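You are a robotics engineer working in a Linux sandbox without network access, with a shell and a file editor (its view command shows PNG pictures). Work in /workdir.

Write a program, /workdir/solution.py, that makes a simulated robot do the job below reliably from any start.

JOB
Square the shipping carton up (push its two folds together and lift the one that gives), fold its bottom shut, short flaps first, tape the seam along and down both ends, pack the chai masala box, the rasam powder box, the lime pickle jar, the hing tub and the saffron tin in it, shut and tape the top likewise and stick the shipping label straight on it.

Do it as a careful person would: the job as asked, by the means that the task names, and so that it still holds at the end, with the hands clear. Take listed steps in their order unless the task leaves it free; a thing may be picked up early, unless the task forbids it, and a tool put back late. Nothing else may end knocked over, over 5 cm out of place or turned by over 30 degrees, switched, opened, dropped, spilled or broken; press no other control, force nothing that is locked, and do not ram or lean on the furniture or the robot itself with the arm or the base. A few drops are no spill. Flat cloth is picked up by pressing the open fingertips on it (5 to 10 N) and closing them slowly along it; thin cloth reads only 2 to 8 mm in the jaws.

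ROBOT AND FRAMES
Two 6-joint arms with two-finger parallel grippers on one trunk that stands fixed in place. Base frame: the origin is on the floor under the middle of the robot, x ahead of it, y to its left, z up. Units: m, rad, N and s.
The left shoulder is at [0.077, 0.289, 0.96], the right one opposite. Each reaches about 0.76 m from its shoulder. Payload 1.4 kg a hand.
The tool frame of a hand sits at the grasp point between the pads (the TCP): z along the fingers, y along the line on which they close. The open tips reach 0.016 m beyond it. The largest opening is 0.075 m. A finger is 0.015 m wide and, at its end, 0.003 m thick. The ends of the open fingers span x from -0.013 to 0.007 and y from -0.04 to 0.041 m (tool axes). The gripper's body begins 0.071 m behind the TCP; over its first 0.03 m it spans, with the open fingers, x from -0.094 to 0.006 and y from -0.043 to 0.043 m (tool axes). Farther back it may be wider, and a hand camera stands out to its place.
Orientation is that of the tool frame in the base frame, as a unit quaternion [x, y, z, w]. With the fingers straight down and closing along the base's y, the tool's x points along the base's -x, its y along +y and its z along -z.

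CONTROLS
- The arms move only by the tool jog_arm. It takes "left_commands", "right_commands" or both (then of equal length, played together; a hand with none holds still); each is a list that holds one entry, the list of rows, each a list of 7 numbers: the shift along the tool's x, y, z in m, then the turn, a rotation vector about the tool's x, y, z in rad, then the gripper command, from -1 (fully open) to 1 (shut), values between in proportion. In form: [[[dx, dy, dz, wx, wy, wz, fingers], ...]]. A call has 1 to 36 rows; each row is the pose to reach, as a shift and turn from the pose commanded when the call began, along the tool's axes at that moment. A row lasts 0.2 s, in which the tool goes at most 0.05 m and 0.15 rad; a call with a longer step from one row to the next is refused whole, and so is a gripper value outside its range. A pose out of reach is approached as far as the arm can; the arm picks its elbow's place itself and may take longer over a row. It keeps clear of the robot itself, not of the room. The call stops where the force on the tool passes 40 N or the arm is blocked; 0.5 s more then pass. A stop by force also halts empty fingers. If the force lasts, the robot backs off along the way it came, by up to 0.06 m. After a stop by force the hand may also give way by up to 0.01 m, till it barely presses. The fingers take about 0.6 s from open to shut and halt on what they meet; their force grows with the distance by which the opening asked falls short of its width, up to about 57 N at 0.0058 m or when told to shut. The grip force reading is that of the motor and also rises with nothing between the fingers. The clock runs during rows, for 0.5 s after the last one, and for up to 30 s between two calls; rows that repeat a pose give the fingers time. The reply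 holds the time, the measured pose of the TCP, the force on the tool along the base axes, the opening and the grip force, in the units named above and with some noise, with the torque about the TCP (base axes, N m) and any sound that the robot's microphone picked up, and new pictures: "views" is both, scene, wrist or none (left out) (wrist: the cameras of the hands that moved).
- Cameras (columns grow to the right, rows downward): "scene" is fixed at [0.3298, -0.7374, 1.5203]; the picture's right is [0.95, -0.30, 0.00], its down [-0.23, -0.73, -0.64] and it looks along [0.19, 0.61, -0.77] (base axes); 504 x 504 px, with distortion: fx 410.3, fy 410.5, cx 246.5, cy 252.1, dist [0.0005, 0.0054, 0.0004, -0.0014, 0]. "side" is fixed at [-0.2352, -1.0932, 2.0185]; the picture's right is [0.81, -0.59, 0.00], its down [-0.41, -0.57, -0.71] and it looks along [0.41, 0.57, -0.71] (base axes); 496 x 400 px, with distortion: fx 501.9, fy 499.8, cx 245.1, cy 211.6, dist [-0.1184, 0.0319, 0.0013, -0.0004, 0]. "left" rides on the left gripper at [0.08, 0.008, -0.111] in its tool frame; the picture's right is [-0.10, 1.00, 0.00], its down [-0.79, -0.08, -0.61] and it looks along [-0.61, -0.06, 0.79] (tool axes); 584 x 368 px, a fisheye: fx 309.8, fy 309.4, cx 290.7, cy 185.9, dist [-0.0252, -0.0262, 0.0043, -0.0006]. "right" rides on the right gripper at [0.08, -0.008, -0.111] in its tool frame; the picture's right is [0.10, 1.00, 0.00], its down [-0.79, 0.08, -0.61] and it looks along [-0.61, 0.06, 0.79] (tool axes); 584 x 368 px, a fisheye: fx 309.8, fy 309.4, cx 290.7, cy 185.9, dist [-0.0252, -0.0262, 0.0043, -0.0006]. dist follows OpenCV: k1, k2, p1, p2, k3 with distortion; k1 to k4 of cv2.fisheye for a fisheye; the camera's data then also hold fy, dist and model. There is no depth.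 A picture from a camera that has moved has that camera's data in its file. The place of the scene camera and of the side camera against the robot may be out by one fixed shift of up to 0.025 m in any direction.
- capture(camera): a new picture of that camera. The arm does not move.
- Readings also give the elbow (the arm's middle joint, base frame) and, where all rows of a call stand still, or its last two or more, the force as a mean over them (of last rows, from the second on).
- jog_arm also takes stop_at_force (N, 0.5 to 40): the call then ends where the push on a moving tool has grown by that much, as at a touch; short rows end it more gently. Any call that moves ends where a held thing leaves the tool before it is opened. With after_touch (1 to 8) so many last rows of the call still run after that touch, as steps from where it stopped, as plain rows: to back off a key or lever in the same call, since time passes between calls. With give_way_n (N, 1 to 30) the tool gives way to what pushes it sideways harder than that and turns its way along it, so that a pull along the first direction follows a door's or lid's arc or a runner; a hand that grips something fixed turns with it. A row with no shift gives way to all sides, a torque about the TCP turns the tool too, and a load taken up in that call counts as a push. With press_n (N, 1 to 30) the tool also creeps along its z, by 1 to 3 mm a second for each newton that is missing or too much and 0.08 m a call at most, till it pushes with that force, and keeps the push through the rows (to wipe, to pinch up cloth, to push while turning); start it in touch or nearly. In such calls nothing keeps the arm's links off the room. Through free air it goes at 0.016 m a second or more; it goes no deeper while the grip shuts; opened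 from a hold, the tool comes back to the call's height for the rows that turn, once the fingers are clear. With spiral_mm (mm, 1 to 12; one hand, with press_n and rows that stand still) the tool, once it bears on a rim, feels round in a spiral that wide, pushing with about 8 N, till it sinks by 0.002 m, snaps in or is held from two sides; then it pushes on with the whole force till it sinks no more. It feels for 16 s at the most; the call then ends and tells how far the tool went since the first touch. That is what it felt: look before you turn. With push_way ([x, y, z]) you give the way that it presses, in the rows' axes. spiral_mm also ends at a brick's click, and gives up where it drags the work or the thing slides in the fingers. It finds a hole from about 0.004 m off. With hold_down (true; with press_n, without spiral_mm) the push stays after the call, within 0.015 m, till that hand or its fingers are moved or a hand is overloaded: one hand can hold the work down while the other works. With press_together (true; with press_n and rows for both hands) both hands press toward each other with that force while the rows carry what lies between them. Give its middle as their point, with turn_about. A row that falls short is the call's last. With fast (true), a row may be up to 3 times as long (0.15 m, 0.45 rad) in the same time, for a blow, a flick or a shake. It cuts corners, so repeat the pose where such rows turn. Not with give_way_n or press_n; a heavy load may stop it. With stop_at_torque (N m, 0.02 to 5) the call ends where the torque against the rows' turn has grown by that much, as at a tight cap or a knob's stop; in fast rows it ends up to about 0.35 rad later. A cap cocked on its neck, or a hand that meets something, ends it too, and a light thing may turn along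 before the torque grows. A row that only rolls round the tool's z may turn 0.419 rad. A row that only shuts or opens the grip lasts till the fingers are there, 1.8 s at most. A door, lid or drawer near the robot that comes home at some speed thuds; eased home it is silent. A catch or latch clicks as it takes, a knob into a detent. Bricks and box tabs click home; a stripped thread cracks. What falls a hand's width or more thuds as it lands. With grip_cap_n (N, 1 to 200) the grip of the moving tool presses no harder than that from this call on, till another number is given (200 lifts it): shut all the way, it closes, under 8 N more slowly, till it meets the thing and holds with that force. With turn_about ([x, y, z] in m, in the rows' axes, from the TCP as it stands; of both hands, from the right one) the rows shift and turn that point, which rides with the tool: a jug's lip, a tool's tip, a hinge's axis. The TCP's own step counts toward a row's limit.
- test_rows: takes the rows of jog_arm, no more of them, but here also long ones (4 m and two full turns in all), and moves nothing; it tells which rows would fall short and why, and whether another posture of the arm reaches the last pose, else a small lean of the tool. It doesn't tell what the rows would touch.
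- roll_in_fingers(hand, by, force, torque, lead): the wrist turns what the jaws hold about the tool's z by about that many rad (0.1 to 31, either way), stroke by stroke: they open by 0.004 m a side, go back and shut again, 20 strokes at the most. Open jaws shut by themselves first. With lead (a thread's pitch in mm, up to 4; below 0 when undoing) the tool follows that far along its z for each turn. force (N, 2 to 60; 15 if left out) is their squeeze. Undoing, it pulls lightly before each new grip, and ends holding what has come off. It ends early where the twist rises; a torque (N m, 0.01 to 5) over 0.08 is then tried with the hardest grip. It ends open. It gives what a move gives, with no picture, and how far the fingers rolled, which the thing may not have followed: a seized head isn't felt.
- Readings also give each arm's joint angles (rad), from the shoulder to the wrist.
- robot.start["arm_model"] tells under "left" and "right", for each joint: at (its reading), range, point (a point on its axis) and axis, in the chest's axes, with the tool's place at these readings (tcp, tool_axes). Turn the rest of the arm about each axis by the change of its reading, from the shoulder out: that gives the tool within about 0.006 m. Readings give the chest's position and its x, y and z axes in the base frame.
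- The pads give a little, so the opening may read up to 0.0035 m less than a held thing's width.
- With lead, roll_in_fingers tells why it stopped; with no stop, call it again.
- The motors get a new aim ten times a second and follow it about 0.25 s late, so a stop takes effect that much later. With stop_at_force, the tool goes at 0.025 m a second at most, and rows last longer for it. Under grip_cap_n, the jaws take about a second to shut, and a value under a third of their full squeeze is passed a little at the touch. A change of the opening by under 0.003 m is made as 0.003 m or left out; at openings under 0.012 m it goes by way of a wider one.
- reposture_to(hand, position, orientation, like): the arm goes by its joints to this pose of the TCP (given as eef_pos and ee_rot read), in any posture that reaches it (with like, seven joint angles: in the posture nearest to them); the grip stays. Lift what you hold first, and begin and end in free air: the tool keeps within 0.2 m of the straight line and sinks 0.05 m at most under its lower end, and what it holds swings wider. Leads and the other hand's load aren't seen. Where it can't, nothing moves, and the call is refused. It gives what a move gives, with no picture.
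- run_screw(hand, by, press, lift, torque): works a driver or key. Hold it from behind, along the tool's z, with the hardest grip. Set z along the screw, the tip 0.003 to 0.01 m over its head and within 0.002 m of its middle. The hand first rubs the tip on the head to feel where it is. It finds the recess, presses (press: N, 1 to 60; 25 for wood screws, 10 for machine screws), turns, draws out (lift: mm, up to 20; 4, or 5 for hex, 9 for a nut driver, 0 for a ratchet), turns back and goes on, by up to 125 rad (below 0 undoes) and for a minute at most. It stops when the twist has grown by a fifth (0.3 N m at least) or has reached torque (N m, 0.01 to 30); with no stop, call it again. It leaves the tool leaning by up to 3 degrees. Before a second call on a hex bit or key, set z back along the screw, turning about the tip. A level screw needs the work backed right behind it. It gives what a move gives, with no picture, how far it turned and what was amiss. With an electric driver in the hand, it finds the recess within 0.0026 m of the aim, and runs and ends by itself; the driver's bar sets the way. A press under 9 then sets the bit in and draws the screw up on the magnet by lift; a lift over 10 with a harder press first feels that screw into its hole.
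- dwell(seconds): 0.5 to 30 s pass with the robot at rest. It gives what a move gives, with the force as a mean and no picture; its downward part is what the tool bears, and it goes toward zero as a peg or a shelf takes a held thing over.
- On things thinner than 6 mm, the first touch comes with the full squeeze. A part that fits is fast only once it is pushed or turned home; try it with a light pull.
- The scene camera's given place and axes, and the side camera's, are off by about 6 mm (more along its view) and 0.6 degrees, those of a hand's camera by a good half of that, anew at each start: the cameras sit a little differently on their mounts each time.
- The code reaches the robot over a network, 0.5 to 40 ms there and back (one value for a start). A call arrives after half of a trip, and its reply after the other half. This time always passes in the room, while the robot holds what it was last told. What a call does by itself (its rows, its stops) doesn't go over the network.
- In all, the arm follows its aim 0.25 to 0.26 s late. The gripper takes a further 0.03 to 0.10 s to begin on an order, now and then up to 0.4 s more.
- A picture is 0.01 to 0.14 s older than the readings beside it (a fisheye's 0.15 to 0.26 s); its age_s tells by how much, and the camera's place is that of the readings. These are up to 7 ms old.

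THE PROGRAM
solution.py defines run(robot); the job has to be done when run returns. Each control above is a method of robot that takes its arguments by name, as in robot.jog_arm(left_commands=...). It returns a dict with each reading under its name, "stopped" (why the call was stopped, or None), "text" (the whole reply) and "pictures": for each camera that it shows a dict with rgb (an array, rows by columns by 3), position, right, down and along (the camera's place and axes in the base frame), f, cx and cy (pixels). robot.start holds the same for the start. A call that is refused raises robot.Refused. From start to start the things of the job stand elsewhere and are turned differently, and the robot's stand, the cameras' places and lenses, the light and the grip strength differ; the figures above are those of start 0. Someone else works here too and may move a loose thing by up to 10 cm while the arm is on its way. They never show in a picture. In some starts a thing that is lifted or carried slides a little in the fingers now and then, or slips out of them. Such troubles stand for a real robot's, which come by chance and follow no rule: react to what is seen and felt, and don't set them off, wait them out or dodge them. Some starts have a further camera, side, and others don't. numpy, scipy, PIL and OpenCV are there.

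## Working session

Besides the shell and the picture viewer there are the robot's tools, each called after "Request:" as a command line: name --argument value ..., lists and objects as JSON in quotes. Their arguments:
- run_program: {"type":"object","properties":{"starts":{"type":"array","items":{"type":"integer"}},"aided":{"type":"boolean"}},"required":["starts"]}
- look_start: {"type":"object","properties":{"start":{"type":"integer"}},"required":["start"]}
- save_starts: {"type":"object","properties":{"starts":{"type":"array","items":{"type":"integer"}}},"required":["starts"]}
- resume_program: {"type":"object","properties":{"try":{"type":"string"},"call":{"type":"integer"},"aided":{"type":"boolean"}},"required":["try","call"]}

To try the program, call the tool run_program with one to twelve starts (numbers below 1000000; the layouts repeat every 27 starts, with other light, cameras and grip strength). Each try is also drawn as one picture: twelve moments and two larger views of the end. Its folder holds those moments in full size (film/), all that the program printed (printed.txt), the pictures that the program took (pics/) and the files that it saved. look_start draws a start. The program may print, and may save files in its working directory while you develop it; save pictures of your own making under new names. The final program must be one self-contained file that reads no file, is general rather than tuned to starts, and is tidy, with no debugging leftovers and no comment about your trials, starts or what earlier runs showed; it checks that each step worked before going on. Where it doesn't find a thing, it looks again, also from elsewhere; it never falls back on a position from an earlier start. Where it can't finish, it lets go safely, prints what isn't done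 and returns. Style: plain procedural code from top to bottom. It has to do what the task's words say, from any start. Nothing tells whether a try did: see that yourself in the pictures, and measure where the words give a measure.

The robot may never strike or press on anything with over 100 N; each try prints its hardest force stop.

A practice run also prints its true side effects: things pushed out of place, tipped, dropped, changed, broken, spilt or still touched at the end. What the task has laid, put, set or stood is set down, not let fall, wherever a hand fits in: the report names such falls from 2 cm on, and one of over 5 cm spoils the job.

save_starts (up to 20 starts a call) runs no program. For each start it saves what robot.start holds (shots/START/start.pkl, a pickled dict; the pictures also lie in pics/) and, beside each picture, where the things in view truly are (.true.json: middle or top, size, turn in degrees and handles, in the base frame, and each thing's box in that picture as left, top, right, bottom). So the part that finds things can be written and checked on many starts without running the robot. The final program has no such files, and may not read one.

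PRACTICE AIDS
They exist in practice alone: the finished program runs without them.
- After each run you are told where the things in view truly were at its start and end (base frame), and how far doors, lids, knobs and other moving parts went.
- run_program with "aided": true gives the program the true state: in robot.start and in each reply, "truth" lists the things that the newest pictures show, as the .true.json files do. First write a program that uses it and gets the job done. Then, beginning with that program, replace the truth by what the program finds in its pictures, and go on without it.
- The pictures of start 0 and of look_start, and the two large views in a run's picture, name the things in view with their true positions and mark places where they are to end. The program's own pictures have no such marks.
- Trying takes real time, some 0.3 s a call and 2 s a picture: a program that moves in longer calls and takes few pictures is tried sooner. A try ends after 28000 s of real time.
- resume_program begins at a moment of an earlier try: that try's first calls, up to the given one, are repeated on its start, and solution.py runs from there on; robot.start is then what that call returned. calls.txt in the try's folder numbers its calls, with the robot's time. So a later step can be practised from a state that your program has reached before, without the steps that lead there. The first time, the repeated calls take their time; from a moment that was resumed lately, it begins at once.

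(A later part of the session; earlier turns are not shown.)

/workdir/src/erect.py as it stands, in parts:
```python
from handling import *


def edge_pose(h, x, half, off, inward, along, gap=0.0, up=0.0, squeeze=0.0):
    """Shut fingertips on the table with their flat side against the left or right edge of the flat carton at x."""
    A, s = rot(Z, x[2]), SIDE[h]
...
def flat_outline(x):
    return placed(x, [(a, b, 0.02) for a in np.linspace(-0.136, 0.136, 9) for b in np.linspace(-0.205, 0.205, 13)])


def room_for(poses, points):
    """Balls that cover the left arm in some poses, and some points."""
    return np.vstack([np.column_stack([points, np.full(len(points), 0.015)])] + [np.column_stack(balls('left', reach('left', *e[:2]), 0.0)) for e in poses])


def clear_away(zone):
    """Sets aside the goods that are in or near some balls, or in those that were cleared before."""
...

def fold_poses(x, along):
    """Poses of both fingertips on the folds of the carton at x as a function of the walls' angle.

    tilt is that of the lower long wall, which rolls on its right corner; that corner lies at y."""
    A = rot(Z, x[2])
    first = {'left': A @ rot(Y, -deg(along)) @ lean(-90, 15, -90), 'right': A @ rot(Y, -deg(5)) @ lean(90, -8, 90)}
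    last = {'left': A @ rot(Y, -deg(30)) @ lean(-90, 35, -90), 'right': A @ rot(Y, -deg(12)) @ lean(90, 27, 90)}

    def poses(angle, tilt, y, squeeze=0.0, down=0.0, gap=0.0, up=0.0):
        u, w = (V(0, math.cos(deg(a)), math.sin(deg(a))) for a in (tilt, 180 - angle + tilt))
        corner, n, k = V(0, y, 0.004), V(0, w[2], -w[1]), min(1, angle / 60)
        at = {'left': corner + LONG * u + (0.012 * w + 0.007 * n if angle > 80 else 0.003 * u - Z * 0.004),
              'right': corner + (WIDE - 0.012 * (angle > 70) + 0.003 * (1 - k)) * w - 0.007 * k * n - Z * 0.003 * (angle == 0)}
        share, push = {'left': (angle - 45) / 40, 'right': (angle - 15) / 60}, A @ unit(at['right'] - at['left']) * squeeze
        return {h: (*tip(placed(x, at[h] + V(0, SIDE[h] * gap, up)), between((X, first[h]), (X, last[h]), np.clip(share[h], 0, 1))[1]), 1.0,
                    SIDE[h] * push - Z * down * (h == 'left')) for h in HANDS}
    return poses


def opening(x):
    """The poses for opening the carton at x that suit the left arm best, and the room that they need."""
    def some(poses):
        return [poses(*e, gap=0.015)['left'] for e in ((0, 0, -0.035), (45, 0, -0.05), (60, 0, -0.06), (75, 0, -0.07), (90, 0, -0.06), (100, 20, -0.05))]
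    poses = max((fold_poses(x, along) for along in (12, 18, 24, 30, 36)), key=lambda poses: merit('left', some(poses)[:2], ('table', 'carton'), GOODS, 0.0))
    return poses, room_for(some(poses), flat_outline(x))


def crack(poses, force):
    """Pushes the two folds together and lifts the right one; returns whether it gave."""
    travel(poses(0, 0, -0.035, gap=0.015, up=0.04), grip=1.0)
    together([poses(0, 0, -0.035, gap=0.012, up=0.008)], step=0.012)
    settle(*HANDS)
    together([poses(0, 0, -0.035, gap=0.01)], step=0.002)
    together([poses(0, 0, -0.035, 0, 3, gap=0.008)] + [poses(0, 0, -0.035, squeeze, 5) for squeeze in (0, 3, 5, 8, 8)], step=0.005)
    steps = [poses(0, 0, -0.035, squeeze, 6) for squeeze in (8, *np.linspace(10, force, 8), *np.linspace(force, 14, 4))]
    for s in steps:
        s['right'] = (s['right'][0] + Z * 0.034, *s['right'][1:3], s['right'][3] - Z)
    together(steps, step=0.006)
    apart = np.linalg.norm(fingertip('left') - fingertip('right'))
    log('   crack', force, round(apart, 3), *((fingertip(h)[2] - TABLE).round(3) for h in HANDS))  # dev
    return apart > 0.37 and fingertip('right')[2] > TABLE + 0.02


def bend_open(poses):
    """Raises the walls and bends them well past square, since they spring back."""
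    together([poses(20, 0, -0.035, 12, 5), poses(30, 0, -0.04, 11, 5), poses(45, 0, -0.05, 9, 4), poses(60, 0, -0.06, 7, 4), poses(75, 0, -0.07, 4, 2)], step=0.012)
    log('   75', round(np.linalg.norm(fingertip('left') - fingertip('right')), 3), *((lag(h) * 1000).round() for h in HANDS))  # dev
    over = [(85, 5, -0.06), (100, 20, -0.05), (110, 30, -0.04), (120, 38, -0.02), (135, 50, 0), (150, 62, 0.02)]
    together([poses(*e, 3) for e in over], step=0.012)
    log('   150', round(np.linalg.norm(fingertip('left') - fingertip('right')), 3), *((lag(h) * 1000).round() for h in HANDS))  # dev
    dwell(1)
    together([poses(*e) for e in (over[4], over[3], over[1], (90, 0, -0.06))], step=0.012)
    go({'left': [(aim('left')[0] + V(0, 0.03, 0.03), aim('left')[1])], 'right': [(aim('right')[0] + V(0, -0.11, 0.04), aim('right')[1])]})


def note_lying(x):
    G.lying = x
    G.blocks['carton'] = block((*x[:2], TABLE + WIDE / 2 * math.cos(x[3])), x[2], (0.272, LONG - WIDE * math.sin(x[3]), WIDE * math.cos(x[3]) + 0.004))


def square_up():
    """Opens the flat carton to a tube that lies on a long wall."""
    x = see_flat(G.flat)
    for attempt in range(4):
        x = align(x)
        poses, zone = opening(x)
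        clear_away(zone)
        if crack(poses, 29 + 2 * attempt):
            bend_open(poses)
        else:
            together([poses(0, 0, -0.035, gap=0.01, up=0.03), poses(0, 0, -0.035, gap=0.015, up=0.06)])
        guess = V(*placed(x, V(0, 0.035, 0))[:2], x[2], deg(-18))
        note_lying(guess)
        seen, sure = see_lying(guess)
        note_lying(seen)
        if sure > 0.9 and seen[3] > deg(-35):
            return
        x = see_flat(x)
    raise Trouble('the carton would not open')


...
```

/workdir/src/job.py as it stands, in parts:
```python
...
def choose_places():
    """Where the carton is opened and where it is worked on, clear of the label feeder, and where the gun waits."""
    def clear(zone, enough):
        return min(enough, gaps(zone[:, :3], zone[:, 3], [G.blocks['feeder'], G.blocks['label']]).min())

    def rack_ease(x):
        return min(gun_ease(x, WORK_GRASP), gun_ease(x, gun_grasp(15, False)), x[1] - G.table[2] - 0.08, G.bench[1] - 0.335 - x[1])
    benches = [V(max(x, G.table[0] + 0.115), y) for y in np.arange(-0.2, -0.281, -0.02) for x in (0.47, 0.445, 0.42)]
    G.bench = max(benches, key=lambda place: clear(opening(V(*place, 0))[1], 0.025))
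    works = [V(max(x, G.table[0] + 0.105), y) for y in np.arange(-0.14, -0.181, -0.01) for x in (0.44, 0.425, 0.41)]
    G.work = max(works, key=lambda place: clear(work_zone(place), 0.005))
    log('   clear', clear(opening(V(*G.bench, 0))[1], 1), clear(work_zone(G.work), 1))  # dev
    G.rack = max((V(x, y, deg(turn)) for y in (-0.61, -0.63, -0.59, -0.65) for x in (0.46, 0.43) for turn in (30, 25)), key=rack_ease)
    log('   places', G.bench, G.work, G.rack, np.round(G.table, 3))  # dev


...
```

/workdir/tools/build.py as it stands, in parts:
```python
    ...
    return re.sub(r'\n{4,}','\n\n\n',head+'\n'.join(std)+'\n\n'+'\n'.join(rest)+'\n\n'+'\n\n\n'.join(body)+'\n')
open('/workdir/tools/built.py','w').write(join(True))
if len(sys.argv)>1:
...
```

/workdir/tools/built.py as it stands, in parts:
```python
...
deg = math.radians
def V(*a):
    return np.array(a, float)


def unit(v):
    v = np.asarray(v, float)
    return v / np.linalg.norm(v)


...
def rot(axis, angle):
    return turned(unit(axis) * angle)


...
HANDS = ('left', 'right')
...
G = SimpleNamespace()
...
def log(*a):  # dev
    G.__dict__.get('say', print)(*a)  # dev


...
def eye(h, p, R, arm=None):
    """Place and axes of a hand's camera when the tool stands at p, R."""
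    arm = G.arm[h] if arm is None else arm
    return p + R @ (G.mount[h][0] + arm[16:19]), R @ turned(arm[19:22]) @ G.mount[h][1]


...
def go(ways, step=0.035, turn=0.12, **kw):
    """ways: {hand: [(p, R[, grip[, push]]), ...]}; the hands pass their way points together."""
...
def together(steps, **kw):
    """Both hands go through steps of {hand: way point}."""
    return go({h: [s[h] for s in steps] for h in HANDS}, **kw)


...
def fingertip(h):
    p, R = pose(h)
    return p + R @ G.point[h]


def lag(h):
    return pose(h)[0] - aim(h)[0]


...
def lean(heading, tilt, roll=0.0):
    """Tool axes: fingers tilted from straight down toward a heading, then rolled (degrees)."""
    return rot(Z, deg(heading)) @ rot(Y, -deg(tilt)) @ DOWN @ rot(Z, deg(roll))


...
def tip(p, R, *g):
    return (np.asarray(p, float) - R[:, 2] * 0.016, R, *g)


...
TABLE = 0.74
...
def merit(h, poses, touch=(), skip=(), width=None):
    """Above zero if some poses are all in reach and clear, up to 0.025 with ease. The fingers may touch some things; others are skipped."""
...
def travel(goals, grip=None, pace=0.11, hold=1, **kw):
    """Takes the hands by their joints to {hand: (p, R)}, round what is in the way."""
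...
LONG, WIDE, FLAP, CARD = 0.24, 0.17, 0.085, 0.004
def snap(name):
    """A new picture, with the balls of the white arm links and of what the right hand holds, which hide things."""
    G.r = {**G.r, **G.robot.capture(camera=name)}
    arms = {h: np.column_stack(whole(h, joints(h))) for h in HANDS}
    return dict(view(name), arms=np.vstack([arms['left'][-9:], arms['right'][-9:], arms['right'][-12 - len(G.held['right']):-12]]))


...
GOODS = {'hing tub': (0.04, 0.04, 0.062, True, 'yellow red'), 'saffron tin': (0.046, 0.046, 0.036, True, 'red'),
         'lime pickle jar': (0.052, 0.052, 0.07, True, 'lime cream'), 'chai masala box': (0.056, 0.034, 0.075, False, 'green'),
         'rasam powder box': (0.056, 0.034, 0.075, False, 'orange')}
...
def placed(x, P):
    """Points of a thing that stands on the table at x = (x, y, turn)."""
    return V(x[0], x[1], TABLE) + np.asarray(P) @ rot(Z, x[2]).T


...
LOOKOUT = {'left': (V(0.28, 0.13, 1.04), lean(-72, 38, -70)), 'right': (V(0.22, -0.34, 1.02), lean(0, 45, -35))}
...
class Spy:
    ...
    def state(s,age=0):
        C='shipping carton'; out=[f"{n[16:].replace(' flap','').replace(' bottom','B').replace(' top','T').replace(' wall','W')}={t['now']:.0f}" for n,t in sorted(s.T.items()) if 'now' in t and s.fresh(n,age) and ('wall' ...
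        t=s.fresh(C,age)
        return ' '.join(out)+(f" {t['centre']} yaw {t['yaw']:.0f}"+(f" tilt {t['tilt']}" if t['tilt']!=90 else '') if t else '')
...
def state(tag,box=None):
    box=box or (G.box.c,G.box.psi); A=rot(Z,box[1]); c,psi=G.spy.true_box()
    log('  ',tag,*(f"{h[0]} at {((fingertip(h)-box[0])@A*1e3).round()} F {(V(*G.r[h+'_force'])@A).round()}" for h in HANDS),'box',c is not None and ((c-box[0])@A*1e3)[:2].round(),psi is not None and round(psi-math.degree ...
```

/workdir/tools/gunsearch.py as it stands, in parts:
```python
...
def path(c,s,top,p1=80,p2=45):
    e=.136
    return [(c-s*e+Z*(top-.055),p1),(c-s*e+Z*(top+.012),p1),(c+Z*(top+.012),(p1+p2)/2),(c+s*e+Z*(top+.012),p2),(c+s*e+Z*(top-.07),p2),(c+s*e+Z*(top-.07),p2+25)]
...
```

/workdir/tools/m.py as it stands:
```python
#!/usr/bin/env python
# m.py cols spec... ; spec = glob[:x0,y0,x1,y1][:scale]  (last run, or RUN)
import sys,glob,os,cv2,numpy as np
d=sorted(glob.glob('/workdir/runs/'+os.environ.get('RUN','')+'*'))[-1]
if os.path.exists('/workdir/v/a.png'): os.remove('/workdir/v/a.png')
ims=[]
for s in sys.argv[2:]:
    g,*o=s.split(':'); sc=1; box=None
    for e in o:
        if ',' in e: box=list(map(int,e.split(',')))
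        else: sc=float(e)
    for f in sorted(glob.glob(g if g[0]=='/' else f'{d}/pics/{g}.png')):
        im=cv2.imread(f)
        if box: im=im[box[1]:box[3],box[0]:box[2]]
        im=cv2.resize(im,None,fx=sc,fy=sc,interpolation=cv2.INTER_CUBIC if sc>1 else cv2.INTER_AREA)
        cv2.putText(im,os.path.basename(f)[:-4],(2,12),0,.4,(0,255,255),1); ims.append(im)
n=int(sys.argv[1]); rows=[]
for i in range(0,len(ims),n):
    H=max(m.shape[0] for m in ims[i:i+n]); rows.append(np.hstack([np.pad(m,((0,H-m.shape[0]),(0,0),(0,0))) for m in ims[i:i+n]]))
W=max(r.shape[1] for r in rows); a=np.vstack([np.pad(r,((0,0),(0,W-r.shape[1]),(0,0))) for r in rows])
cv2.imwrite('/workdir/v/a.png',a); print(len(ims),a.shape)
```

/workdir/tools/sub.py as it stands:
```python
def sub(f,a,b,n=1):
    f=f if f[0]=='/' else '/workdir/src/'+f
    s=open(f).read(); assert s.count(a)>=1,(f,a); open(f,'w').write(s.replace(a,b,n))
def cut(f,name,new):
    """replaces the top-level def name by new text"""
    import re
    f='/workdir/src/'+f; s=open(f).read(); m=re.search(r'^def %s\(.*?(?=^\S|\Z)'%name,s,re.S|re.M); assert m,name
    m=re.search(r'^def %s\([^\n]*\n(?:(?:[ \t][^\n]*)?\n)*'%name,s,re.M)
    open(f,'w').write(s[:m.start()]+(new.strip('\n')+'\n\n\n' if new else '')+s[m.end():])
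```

Request:
resume_program --try "094_start10" --call 110 --aided true

```text
start 10: the program ran to its end; ended at 243 s after 81 calls; force stops 0; side effects: order carton right is still touched; picture: runs/095_start10/film.png
truly, at the start (base frame, m): shipping carton middle [0.461, -0.184, 0.742], turned -97.0 degrees; chai masala box middle [0.31, -0.04, 0.777], turned -100.0 degrees; shipping carton inside top [0.417, -0.179, 0.828], turned -97.0 degrees; rasam powder box middle [0.37, 0.296, 0.777], turned 147.0 degrees; lime pickle jar middle [0.373, 0.054, 0.775], turned -50.0 degrees; hing tub middle [0.345, 0.139, 0.771], turned 12.0 degrees; saffron tin middle [0.602, 0.187, 0.758], turned 177.0 degrees; shipping label middle [0.525, 0.056, 0.815], turned -78.0 degrees; shipping carton left bottom flap middle [0.377, -0.138, 0.749], turned to 0.0 degrees (shut 90.0, open 0.0); shipping carton front bottom flap middle [0.368, -0.172, 0.742], turned to 0.0 degrees (shut 90.0, open 0.0); shipping carton left wall middle [0.466, -0.15, 0.749], turned to 2.0 degrees (shut 90.0, open 0.0); shipping carton back bottom flap middle [0.346, -0.341, 0.752], turned to 0.0 degrees (shut 90.0, open 0.0); label feeder middle [0.55, 0.062, 0.777], turned -78.0 degrees; shipping carton right bottom flap middle [0.346, -0.376, 0.745], turned to -0.0 degrees (shut 90.0, open 0.0); shipping carton back wall middle [0.439, -0.353, 0.752], turned to 178.0 degrees (shut 90.0, open 0.0); shipping carton left top flap middle [0.555, -0.161, 0.749], turned to 0.0 degrees (shut 90.0, open 0.0)
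truly, at the end (base frame, m): shipping carton middle [0.425, -0.123, 0.766], turned -93.0 degrees; chai masala box middle [0.493, 0.265, 0.777], turned -96.0 degrees; shipping carton inside top [0.382, -0.104, 0.851], turned -93.0 degrees; rasam powder box middle [0.37, 0.296, 0.777], turned 147.0 degrees; lime pickle jar middle [0.611, 0.302, 0.775], turned -5.0 degrees; hing tub middle [0.345, 0.139, 0.771], turned 12.0 degrees; saffron tin middle [0.602, 0.187, 0.758], turned 177.0 degrees; shipping label middle [0.525, 0.056, 0.815], turned -78.0 degrees; shipping carton back wall middle [0.424, -0.154, 0.936], turned to 112.4 degrees (shut 90.0, open 0.0); shipping carton right wall middle [0.419, -0.258, 0.875], turned to 67.6 degrees (shut 90.0, open 0.0); shipping carton right top flap middle [0.509, -0.262, 0.875], turned to -0.0 degrees (shut 90.0, open 0.0); shipping carton back bottom flap middle [0.33, -0.15, 0.936], turned to -0.0 degrees (shut 90.0, open 0.0); shipping carton back top flap middle [0.518, -0.159, 0.936], turned to 0.0 degrees (shut 90.0, open 0.0); shipping carton right bottom flap middle [0.329, -0.254, 0.875], turned to -0.0 degrees (shut 90.0, open 0.0); shipping carton left wall middle [0.43, -0.019, 0.827], turned to 67.6 degrees (shut 90.0, open 0.0); shipping carton left bottom flap middle [0.34, -0.015, 0.827], turned to -0.0 degrees (shut 90.0, open 0.0)
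truly, parts that move: shipping carton left bottom flap turns from 90 (shut) to 0 (open) degrees: 0 at the start, 0 to 0 on the way, -0 at the end; shipping carton front bottom flap turns from 90 (shut) to 0 (open) degrees: 0 at the start, 0 to 0.2 on the way, 0.2 at the end; shipping carton left wall turns from 90 (shut) to 0 (open) degrees: 2 at the start, 2 to 73.8 on the way, 67.6 at the end; shipping carton back bottom flap turns from 90 (shut) to 0 (open) degrees: 0 at the start, 0 to 0 on the way, -0 at the end; shipping carton right bottom flap turns from 90 (shut) to 0 (open) degrees: -0 at the start, -0 to -0 on the way, -0 at the end; shipping carton back wall turns from 90 (shut) to 0 (open) degrees: 178 at the start, 106.2 to 178 on the way, 112.4 at the end; shipping carton left top flap turns from 90 (shut) to 0 (open) degrees: 0 at the start, 0 to 0 on the way, 0 at the end; shipping carton right wall turns from 90 (shut) to 0 (open) degrees: 2 at the start, 2 to 73.8 on the way, 67.6 at the end
```

```bash
cd /workdir; grep -v "! eased" runs/095_start10/log.txt | cut -c1-220 | tail -14; ls runs/095_start10/pics | grep side.png | tail -12 | tr '\n' ' '; python3 tools/m.py 4 $(ls runs/095_start10/pics/*side.png | tail -12 | sed 's#^#/workdir/#; s#$#:130,60,390,290:1.25#')
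```

```text
[156 228s]    crack 29 0.397 0.004 0.039
[156 228s] == ckpt cracked call 156 15:19:11 cpu 2
[158 228s]    cracked l [ -2. 214.   4.] aim [  1. 208.   0.] r [ -11. -181.   39.] aim [  -1. -208.   35.] leftW=15 [0.427, -0.175, 0.742] yaw -92 tilt 0
[161 229s]    (20, 0, -0.035, 12, 5) l [ -1. 215.   4.] aim [  1. 208.   0.] r [  -8. -176.   57.] aim [  -1. -197.   61.] leftW=21 [0.428, -0.175, 0.742] yaw -91 tilt 0
[164 230s]    (30, 0, -0.04, 11, 5) l [ -1. 215.   4.] aim [  1. 203.   0.] r [  -8. -162.   83.] aim [  -1. -190.   87.] leftW=31 [0.427, -0.176, 0.742] yaw -92 tilt 0
[167 232s]    (45, 0, -0.05, 9, 4) l [ -1. 213.   4.] aim [  1. 193.   0.] r [  -7. -141.  116.] aim [  -1. -174.  121.] leftW=46 [0.428, -0.179, 0.742] yaw -92 tilt 0
[170 233s]    (60, 0, -0.06, 7, 4) l [  6. 173.  12.] aim [  1. 183.   0.] r [  -2. -132.  149.] aim [  -1. -151.  148.] leftW=68 [0.431, -0.224, 0.742] yaw -92 tilt 0
[173 234s]    (75, 0, -0.07, 4, 2) l [  4. 165.   7.] aim [  1. 173.   0.] r [  -2. -110.  154.] aim [  -1. -118.  155.] leftW=74 [0.431, -0.231, 0.748] yaw -92 tilt 3
[176 236s]    (85, 5, -0.06, 3) l [  4. 179.  39.] aim [  1. 184.  38.] r [  3. -89. 159.] aim [ -0. -94. 158.] leftW=68 [0.433, -0.21, 0.757] yaw -90 tilt 7
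[179 238s]    (100, 20, -0.05, 3) l [  5. 178.  94.] aim [  1. 180.  99.] r [  3. -79. 161.] aim [ -0. -84. 158.] leftW=63 [0.433, -0.19, 0.76] yaw -90 tilt 9
[182 239s]    (110, 30, -0.04, 3) l [  5. 178. 121.] aim [  1. 173. 137.] r [  5. -69. 161.] aim [ -0. -74. 158.] leftW=63 [0.435, -0.182, 0.76] yaw -91 tilt 9
[185 240s]    (120, 38, -0.02, 3) l [  7. 181. 158.] aim [  1. 174. 165.] r [  6. -53. 165.] aim [ -0. -49. 159.] leftW=56 [0.432, -0.15, 0.764] yaw -90 tilt 11
[188 242s]    (135, 50, 0, 3) l [  4. 149. 207.] aim [  1. 160. 200.] r [  1. -13. 166.] aim [ -0. -21. 161.] leftW=64 [0.429, -0.127, 0.759] yaw -91 tilt 8
[191 243s]    (150, 62, 0.02, 3) l [  1. 131. 218.] aim [  1. 139. 228.] r [  0.  11. 167.] aim [  0.   7. 162.] leftW=68 [0.425, -0.123, 0.766] yaw -93 tilt 12
186_side.png 189_side.png 192_side.png 195_side.png 198_side.png 201_side.png 204_side.png 207_side.png 210_side.png 213_side.png 216_side.png 219_side.png 12 (864, 1300, 3)
```

View /workdir/v/a.png

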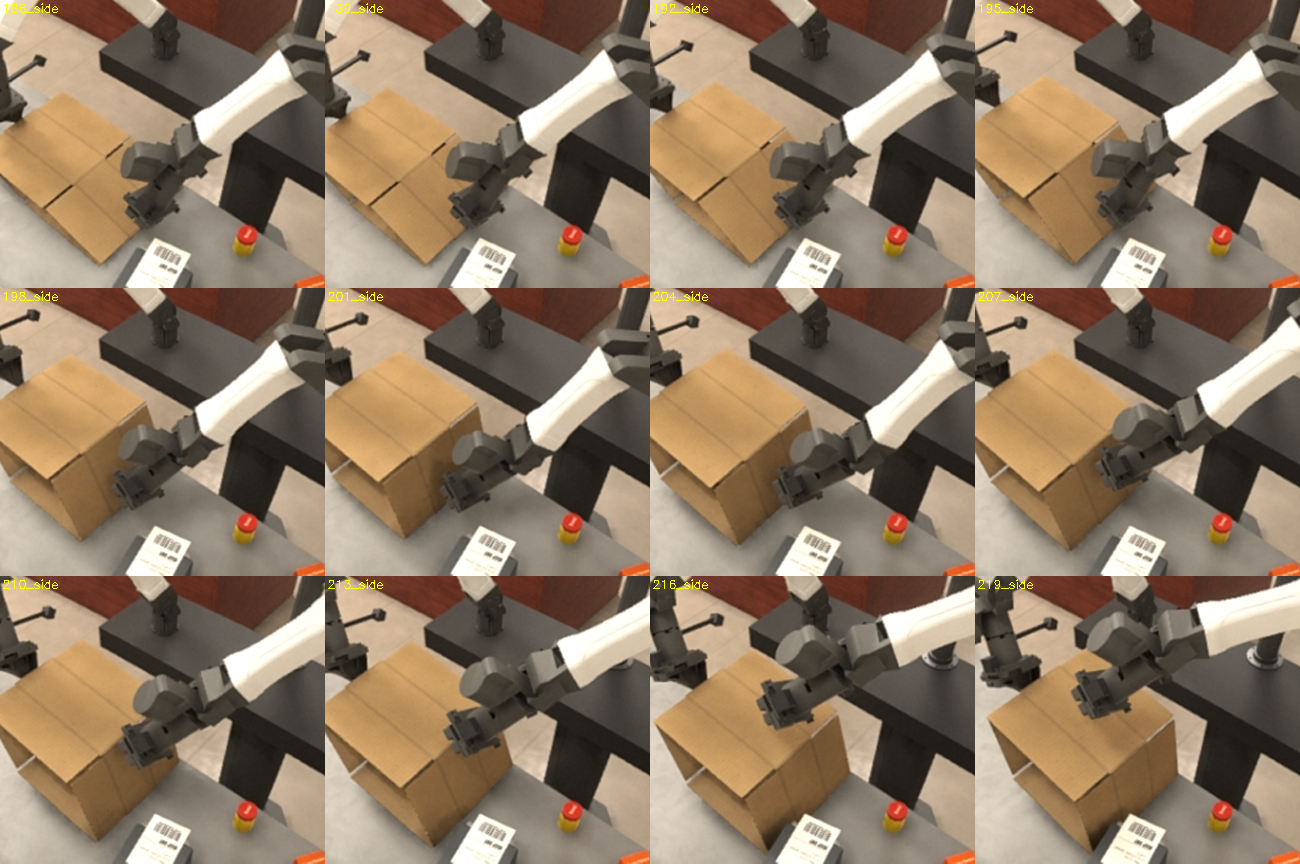

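```bash
cd /workdir; ls runs/021*; cat runs/021*/printed.txt | cut -c1-230 | tail -22
```

```text
calls.txt
ck_sq.pkl
film
film.png
pics
printed.txt
solution.py
[27 61s] (100, 20, -0.05, 0.012, 0.012) AC 0.264 aim 0.271 back T=0 back wall=83 front B=1 left B=0 left T=0 left wall=97 right B=-0 right wall=97 carton:[0.489, -0.126, 0.803] yaw -85.0 tilt 22
[28 63s] (120, 38, -0.02, 0.012, 0.012) AC 0.212 aim 0.223 back wall=60 front B=1 front T=0 left B=0 left T=0 left wall=120 right B=-0 right wall=120 carton:[0.489, -0.117, 0.834] yaw -82.0 tilt 39
[29 65s] (150, 62, 0.02, 0.012, 0.012) AC 0.170 aim 0.148 back wall=45 front B=1 front T=0 left B=0 left T=0 left wall=135 right B=-0 right wall=135 carton:[0.488, -0.089, 0.87] yaw -72.0 tilt 67
[31 68s]  l p [ 0.479 -0.031  0.981] err [7. 6. 2.] rot [ 1.6 -0.8  1.5] F [-6.8, 10.3, -1.7] w 0.0 45.0
[31 68s]  r p [ 0.486 -0.199  0.909] err [ 10. -14.  -7.] rot [-2.  -0.7 -1.4] F [7.1, -6.7, -2.0] w 0.0 45.1
[32 73s] (90, 0, -0.06, 0.012, 0.012) AC 0.302 aim 0.293 back wall=92 front T=0 left B=0 left T=0 left wall=88 right B=-0 right T=-0 right wall=88 carton:[0.477, -0.101, 0.767] yaw -89.0 tilt 12
[33 74s] free front B=1 front T=0 left B=0 left T=0 left wall=72 right B=-0 right wall=72 carton:[0.475, -0.099, 0.742] yaw -88.0 tilt 0
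[35 85s] free front B=1 front T=0 left B=0 left T=0 left wall=72 right B=-0 right wall=72 carton:[0.475, -0.099, 0.742] yaw -88.0 tilt 0
[37 116s] free front B=1 front T=0 left B=0 left T=0 left wall=72 right B=-0 right wall=72 carton:[0.475, -0.099, 0.742] yaw -88.0 tilt 0
== ckpt sq call 37
```

```bash
cd /workdir; cp -r src bak/src_095; python3 - <<'E'
import sys; sys.path.insert(0,'/workdir/tools')
from sub import *
cut('erect.py','fold_poses','''
def fold_poses(x, along):
    """Poses of both hands on the folds of the carton at x as a function of the walls' angle and of where its lower right corner lies.

    As the right fold rises, the right fingers slide down past it till the hand's body bears on the top."""
    A = rot(Z, x[2])

    def poses(angle, y, squeeze=0.0, down=0.0, press=0.0, gap=0.0, up=0.0):
        left, right = V(0, y + LONG, 0.004), V(0, y - WIDE * math.cos(deg(angle)), 0.004 + WIDE * math.sin(deg(angle)))
        push, share = A @ unit(right - left) * squeeze, np.interp(angle, (45, 85), (0, 1))
        L = A @ rot(Y, -deg(along + (30 - along) * share)) @ lean(-90, 15 + 20 * share, -90)
        R = A @ rot(Y, -deg(5)) @ lean(90, np.interp(angle, (15, 45, 60, 85), (-8, 8, 8, 0)), 90)
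        past = np.interp(angle, (0, 45, 60, 85), (0.003, 0.006, 0.02, 0.087))
        return {'left': (*tip(placed(x, left + V(0, 0.003 + gap, up - 0.004)), L), 1.0, push - Z * down),
                'right': (placed(x, right + V(0, -gap, up)) - R @ V(0, 0.002 + min(past / 4, 0.02), 0.016 - past), R, 1.0, -push - Z * press)}
    return poses
''')
cut('erect.py','opening','''
def opening(x):
    """The poses for opening the carton at x that suit the left arm best, and the room that they need."""
    def some(poses):
        return [poses(*e, gap=0.015)['left'] for e in ((0, -0.035), (45, -0.05), (60, -0.06), (75, -0.07), (98, -0.07))]
    poses = max((fold_poses(x, along) for along in (12, 18, 24, 30, 36)), key=lambda poses: merit('left', some(poses)[:2], ('table', 'carton'), GOODS, 0.0))
    leaning = placed(x, [(a, 0.17 + up, up) for a in np.linspace(-0.136, 0.136, 9) for up in (0.03, 0.06, 0.09)])
    return poses, room_for(some(poses), np.vstack([flat_outline(x), leaning]))
''')
s=open('/workdir/src/erect.py').read().replace('poses(0, 0, -0.035','poses(0, -0.035'); open('/workdir/src/erect.py','w').write(s)
cut('erect.py','bend_open','''
def bend_open(x, poses):
    """Raises the walls; then the right hand alone bends them well past square, since they spring back."""
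    together([poses(*e) for e in ((20, -0.035, 12, 5), (30, -0.04, 11, 5), (45, -0.05, 9, 4), (60, -0.06, 7, 4), (75, -0.07, 4, 4, 1),
                                  (85, -0.07, 3, 4, 3), (92, -0.07, 2, 3, 6), (98, -0.07, 2, 2, 7), (98, -0.07, 2, 2, 7))], step=0.012)
    log('   98', *((lag(h) * 1000).round() for h in HANDS))  # dev
    go({'left': [poses(98, -0.07)['left'], poses(98, -0.07, gap=0.015, up=0.03)['left']]}, step=0.015)
    note_lying(V(*placed(x, V(0, 0.06, 0))[:2], x[2], 0))
    travel({'left': LOOKOUT['left']}, grip=-1.0)
    go({'right': [poses(angle, -0.07, 1, 0, press)['right'] for angle, press in ((110, 6), (120, 5), (130, 5), (138, 6), (138, 8), (138, 8))]}, step=0.012)
    log('   138', (lag('right') * 1000).round())  # dev
    go({'right': [poses(angle, -0.07, 0, 0, press)['right'] for angle, press in ((130, 3), (115, 2), (100, 1), (85, 0))]}, step=0.015)
    go({'right': [poses(85, -0.07, gap=0.03, up=0.02)['right'], poses(85, -0.07, gap=0.06, up=0.09)['right']]}, step=0.02)
''')
sub('erect.py','bend_open(poses)\n','bend_open(x, poses)\n')
E
cat > exp/a.py <<'E'
def walls(tag):
    snap('scene'); snap('side'); T=G.spy.T; A=np.eye(3)
    log('  ',tag,*(f"{h[0]} {((fingertip(h)-V(*G.xx[:2],TABLE))*1e3).round()} lag {(lag(h)*1e3).round()}" for h in HANDS),G.spy.state(2))
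def exp():
    x=G.xx; poses, zone = opening(x)
    for es in [((20, -0.035, 12, 5), (30, -0.04, 11, 5), (45, -0.05, 9, 4)), ((60, -0.06, 7, 4),), ((75, -0.07, 4, 4, 1),),((85, -0.07, 3, 4, 3),),((92, -0.07, 2, 3, 6), (98, -0.07, 2, 2, 7), (98, -0.07, 2, 2, 7))]:
        together([poses(*e) for e in es], step=0.012); walls(str(es[-1]))
    go({'left': [poses(98, -0.07)['left'], poses(98, -0.07, gap=0.015, up=0.03)['left']]}, step=0.015)
    note_lying(V(*placed(x, V(0, 0.06, 0))[:2], x[2], 0))
    travel({'left': LOOKOUT['left']}, grip=-1.0); walls('alone')
    for es in [((110, 6), (120, 5)), ((130, 5), (138, 6), (138, 8), (138, 8))]:
        go({'right': [poses(angle, -0.07, 1, 0, press)['right'] for angle, press in es]}, step=0.012); walls(str(es[-1]))
    go({'right': [poses(angle, -0.07, 0, 0, press)['right'] for angle, press in ((130, 3), (115, 2), (100, 1), (85, 0))]}, step=0.015); walls('back')
    go({'right': [poses(85, -0.07, gap=0.03, up=0.02)['right'], poses(85, -0.07, gap=0.06, up=0.09)['right']]}, step=0.02); walls('free')
E
python3 tools/build.py "last=-1,src='095_start10',ck='cracked',exp=exp" exp/a.py
```

```text
(no output)
```

Request:
resume_program --try "095_start10" --call 156 --aided true

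```text
start 10: the program ran to its end; ended at 249 s after 31 calls; force stops 0; side effects: none; picture: runs/096_start10/film.png
truly, at the start (base frame, m): shipping carton middle [0.461, -0.184, 0.742], turned -97.0 degrees; chai masala box middle [0.31, -0.04, 0.777], turned -100.0 degrees; shipping carton inside top [0.417, -0.179, 0.828], turned -97.0 degrees; rasam powder box middle [0.37, 0.296, 0.777], turned 147.0 degrees; lime pickle jar middle [0.373, 0.054, 0.775], turned -50.0 degrees; hing tub middle [0.345, 0.139, 0.771], turned 12.0 degrees; saffron tin middle [0.602, 0.187, 0.758], turned 177.0 degrees; shipping label middle [0.525, 0.056, 0.815], turned -78.0 degrees; shipping carton left bottom flap middle [0.377, -0.138, 0.749], turned to 0.0 degrees (shut 90.0, open 0.0); shipping carton front bottom flap middle [0.368, -0.172, 0.742], turned to 0.0 degrees (shut 90.0, open 0.0); shipping carton left wall middle [0.466, -0.15, 0.749], turned to 2.0 degrees (shut 90.0, open 0.0); shipping carton back bottom flap middle [0.346, -0.341, 0.752], turned to 0.0 degrees (shut 90.0, open 0.0); label feeder middle [0.55, 0.062, 0.777], turned -78.0 degrees; shipping carton right bottom flap middle [0.346, -0.376, 0.745], turned to -0.0 degrees (shut 90.0, open 0.0); shipping carton back wall middle [0.439, -0.353, 0.752], turned to 178.0 degrees (shut 90.0, open 0.0); shipping carton left top flap middle [0.555, -0.161, 0.749], turned to 0.0 degrees (shut 90.0, open 0.0)
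truly, at the end (base frame, m): shipping carton middle [0.421, -0.077, 0.792], turned -86.0 degrees; chai masala box middle [0.493, 0.265, 0.777], turned -96.0 degrees; shipping carton inside top [0.376, -0.107, 0.874], turned -86.0 degrees; rasam powder box middle [0.37, 0.296, 0.777], turned 147.0 degrees; lime pickle jar middle [0.611, 0.302, 0.775], turned -5.0 degrees; hing tub middle [0.345, 0.139, 0.771], turned 12.0 degrees; saffron tin middle [0.602, 0.187, 0.758], turned 177.0 degrees; shipping label middle [0.525, 0.056, 0.815], turned -78.0 degrees; shipping carton back wall middle [0.433, -0.247, 0.784], turned to 166.1 degrees (shut 90.0, open 0.0); shipping carton right wall middle [0.436, -0.276, 0.749], turned to 13.9 degrees (shut 90.0, open 0.0); red tape gun middle [0.44, -0.653, 0.769], turned 26.0 degrees; shipping carton back bottom flap middle [0.339, -0.254, 0.782], turned to -0.6 degrees (shut 90.0, open 0.0); shipping carton right bottom flap middle [0.346, -0.282, 0.748], turned to 1.2 degrees (shut 90.0, open 0.0); shipping carton back top flap middle [0.527, -0.241, 0.786], turned to 0.1 degrees (shut 90.0, open 0.0); shipping carton right top flap middle [0.526, -0.27, 0.751], turned to -0.1 degrees (shut 90.0, open 0.0); shipping carton left bottom flap middle [0.328, -0.055, 0.825], turned to -0.0 degrees (shut 90.0, open 0.0)
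truly, parts that move: shipping carton left bottom flap turns from 90 (shut) to 0 (open) degrees: 0 at the start, 0 to 0 on the way, -0 at the end; shipping carton front bottom flap turns from 90 (shut) to 0 (open) degrees: 0 at the start, 0 to 0.3 on the way, 0.3 at the end; shipping carton left wall turns from 90 (shut) to 0 (open) degrees: 2 at the start, 2 to 53.6 on the way, 40.8 at the end; shipping carton back bottom flap turns from 90 (shut) to 0 (open) degrees: 0 at the start, -0.6 to 0 on the way, -0.6 at the end; shipping carton right bottom flap turns from 90 (shut) to 0 (open) degrees: -0 at the start, -0 to 1.2 on the way, 1.2 at the end; shipping carton back wall turns from 90 (shut) to 0 (open) degrees: 178 at the start, 126.4 to 178 on the way, 166.1 at the end; shipping carton left top flap turns from 90 (shut) to 0 (open) degrees: 0 at the start, 0 to 0 on the way, 0 at the end; shipping carton right wall turns from 90 (shut) to 0 (open) degrees: 2 at the start, 2 to 53.6 on the way, 13.9 at the end
```

```bash
cd /workdir; grep -v "! eased" runs/096_start10/log.txt | cut -c1-200 | tail -14; python3 tools/m.py 5 $(ls runs/096_start10/pics/*side.png | tail -10 | sed 's#^#/workdir/#; s#$#:100,40,360,290#')
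```

```text
[159 230s]    (45, -0.05, 9, 4) l [ -0. 213.   4.] lag [-1. 19.  4.] r [  -4. -141.  116.] lag [-3. 30. -2.] leftW=45 [0.428, -0.179, 0.742] yaw -91 tilt 0
[162 232s]    (60, -0.06, 7, 4) l [ -1. 212.   4.] lag [-2. 27.  4.] r [  -2. -126.  132.] lag [-3. 22.  1.] leftW=54 [0.429, -0.179, 0.742] yaw -91 tilt 0
[165 233s]    (75, -0.07, 4, 4, 1) l [ -2. 213.   3.] lag [-2. 38.  4.] r [  -0. -144.  113.] lag [ -4. -16.   6.] leftW=44 [0.429, -0.179, 0.742] yaw -91 tilt 0
[168 234s]    (85, -0.07, 3, 4, 3) l [ -2. 213.   3.] lag [-2. 38.  4.] r [   2. -154.  100.] lag [ -5. -44.  13.] leftW=39 [0.43, -0.178, 0.742] yaw -90 tilt 0
[171 236s]    (98, -0.07, 2, 2, 7) l [ -2. 213.   3.] lag [-2. 39.  4.] r [   4. -149.  104.] lag [ -3. -76.  18.] leftW=41 [0.431, -0.178, 0.742] yaw -90 tilt 0
[175 240s]    alone l [-135.  394.  287.] lag [ 2. -2. -1.] r [ 15. -68.  82.] lag [ 7.  1. -4.]  [0.42, -0.087, 0.787] yaw -85 tilt 21
[178 242s]    (120, 5) l [-137.  394.  286.] lag [ 1. -2. -1.] r [ 6. -7. 55.] lag [-1. -0. -9.]  [0.42, -0.087, 0.787] yaw -85 tilt 21
[181 244s]    (138, 8) l [-137.  394.  286.] lag [ 1. -2. -1.] r [ 6. 20. 30.] lag [ -2. -13.  -1.]  [0.421, -0.078, 0.799] yaw -86 tilt 12
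[184 247s]    back l [-137.  394.  286.] lag [ 1. -2. -1.] r [   8. -109.   88.] lag [ 1. -2.  1.]  [0.421, -0.077, 0.792] yaw -86 tilt 18
[187 249s]    free l [-137.  394.  286.] lag [ 1. -2. -1.] r [  13. -167.  177.] lag [ 6. -0.  0.]  [0.421, -0.077, 0.792] yaw -86 tilt 18
10 (500, 1300, 3)
```

View /workdir/v/a.png

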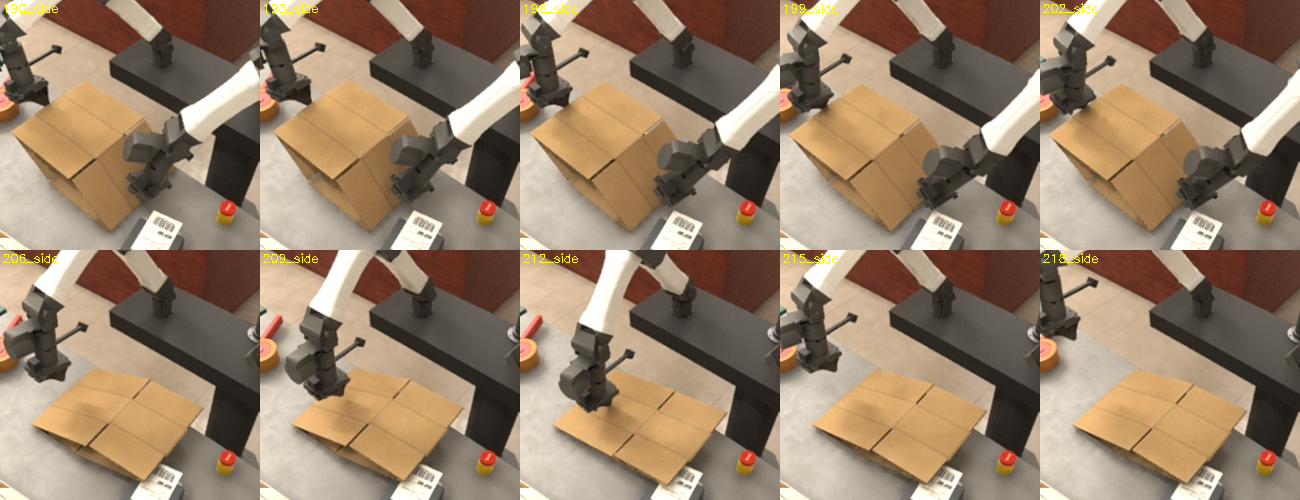

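```bash
cd /workdir; python3 - <<'E'
import sys; sys.path.insert(0,'/workdir/tools')
from sub import *
cut('erect.py','fold_poses','''
def fold_poses(x, along):
    """Poses of both hands on the folds of the carton at x as a function of the walls' angle.

    The right fingertips reach past their fold; at REST the hand's body bears on the top."""
    A = rot(Z, x[2])

    def poses(angle, squeeze=0.0, down=0.0, press=0.0, past=0.003, gap=0.0, up=0.0):
        left, right = V(0, 0.205, 0.004), V(0, 0.205 - LONG - WIDE * math.cos(deg(angle)), 0.004 + WIDE * math.sin(deg(angle)))
        push, share = A @ unit(right - left) * squeeze, np.interp(angle, (55, 90), (0, 1))
        L, R = A @ rot(Y, -deg(along + (30 - along) * share)) @ lean(-90, 15 + 18 * share, -90), A @ rot(Y, -deg(5)) @ lean(90, -8, 90)
        return {'left': (*tip(placed(x, left + V(0, 0.003 + gap, up - 0.004)), L), 1.0, push - Z * down),
                'right': (placed(x, right + V(0, -gap, up)) - R @ V(0, 0.002 + min(past / 4, 0.02), 0.016 - past), R, 1.0, -push - Z * press)}
    return poses
''')
sub('erect.py','from handling import *\n','from handling import *\n\n# How far the fingertips reach past an edge on which the hand\'s body rests.\nREST = 0.087\n')
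cut('erect.py','opening','''
def opening(x):
    """The left hand's lean along the fold that suits it best for opening the carton at x, and the room that the opening needs."""
    def some(along):
        return [fold_poses(x, along)(angle, gap=0.015)['left'] for angle in (0, 70, 90)]
    along = max((12, 18, 24, 30, 36), key=lambda along: merit('left', some(along)[:1], ('table', 'carton'), GOODS, 0.0))
    leaning = placed(x, [(a, 0.2 + up, up) for a in np.linspace(-0.136, 0.136, 9) for up in (0.03, 0.06, 0.09)])
    return along, room_for(some(along), np.vstack([flat_outline(x), leaning]))
''')
s=open('/workdir/src/erect.py').read().replace('poses(0, -0.035, ','poses(0, '); open('/workdir/src/erect.py','w').write(s)
cut('erect.py','bend_open','''
def bend_open(x, along):
    """Raises the walls; then the right hand alone bends them well past square, since they spring back."""
    poses = fold_poses(x, along)
    together([poses(*e) for e in ((20, 12, 5), (30, 11, 5), (45, 9, 4, 0, 0.006), (60, 6, 4, 0, 0.01))], step=0.012)
    x = x + np.clip(lag('left')[1], -0.02, 0.02) * Y
    poses = fold_poses(x, along)
    together([poses(*e) for e in ((75, 4, 4, 0, 0.014), (90, 3, 3, 0, 0.018), (94, 3, 3, 0, 0.02))], step=0.012)
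    log('   94', *((lag(h) * 1000).round() for h in HANDS))  # dev
    together([poses(97, 2, 2, 2, REST)] + [poses(99, 2, 2, 7, REST)] * 3, step=0.012)
    log('   99', *((lag(h) * 1000).round() for h in HANDS))  # dev
    go({'left': [poses(99)['left'], poses(99, gap=0.008, up=0.04)['left']]}, step=0.015)
    note_lying(V(*placed(x, V(0, 0.095, 0))[:2], x[2], 0))
    travel({'left': LOOKOUT['left']}, grip=-1.0)
    go({'right': [poses(angle, 1, 0, press, REST)['right'] for angle, press in ((110, 6), (120, 5), (130, 5), (138, 6), (138, 8), (138, 8))]}, step=0.012)
    log('   138', (lag('right') * 1000).round())  # dev
    go({'right': [poses(angle, 0, 0, press, REST)['right'] for angle, press in ((130, 3), (115, 2), (100, 1), (85, 0))]}, step=0.015)
    go({'right': [poses(85, past=REST, gap=0.03, up=0.02)['right'], poses(85, gap=0.06, up=0.02)['right']]}, step=0.02)
''')
sub('erect.py','''        poses, zone = opening(x)
        clear_away(zone)
''','''        along, zone = opening(x)
        clear_away(zone)
        poses = fold_poses(x, along)
''')
sub('erect.py','bend_open(x, poses)\n','bend_open(x, along)\n')
sub('erect.py','guess = V(*placed(x, V(0, 0.035, 0))[:2], x[2], deg(-18))','guess = V(*placed(x, V(0, 0.075, 0))[:2], x[2], deg(-12))')
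sub('job.py','np.arange(-0.2, -0.281, -0.02)','np.arange(-0.22, -0.321, -0.02)')
sub('job.py','for y in (-0.61, -0.63, -0.59, -0.65)','for y in (-0.61, -0.63, -0.59, -0.65, -0.67)')
sub('job.py','clear(opening(V(*place, 0))[1], 0.025)','clear(opening(V(*place, 0))[1], 0.018)')
E
grep -n "poses(0" src/erect.py | tail -7
cat > exp/a.py <<'E'
def walls(tag):
    snap('scene'); snap('side'); T=G.spy.T; A=np.eye(3)
    log('  ',tag,*(f"{h[0]} {((fingertip(h)-V(*G.xx[:2],TABLE))*1e3).round()} lag {(lag(h)*1e3).round()}" for h in HANDS),G.spy.state(2))
def exp():
    x=G.xx; along, zone = opening(x)
    def say(*a): walls(a[0])
    real=G.say; G.say=lambda *a: (real(*a), walls('') if a[0] in ('   94','   99','   138') else 0)
    bend_open(x,along); walls('free')
E
python3 tools/build.py "last=-1,src='095_start10',ck='cracked',exp=exp" exp/a.py
```

```text
89:        together([poses(0, up=up, squeeze=squeeze) for squeeze in (0, 2, 4)], step=0.006)
124:    travel(poses(0, gap=0.015, up=0.04), grip=1.0)
125:    together([poses(0, gap=0.012, up=0.008)], step=0.012)
127:    together([poses(0, gap=0.01)], step=0.002)
128:    together([poses(0, 0, 3, gap=0.008)] + [poses(0, squeeze, 5) for squeeze in (0, 3, 5, 8, 8)], step=0.005)
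129:    steps = [poses(0, squeeze, 6) for squeeze in (8, *np.linspace(10, force, 8), *np.linspace(force, 14, 4))]
173:            together([poses(0, gap=0.01, up=0.03), poses(0, gap=0.015, up=0.06)])
```

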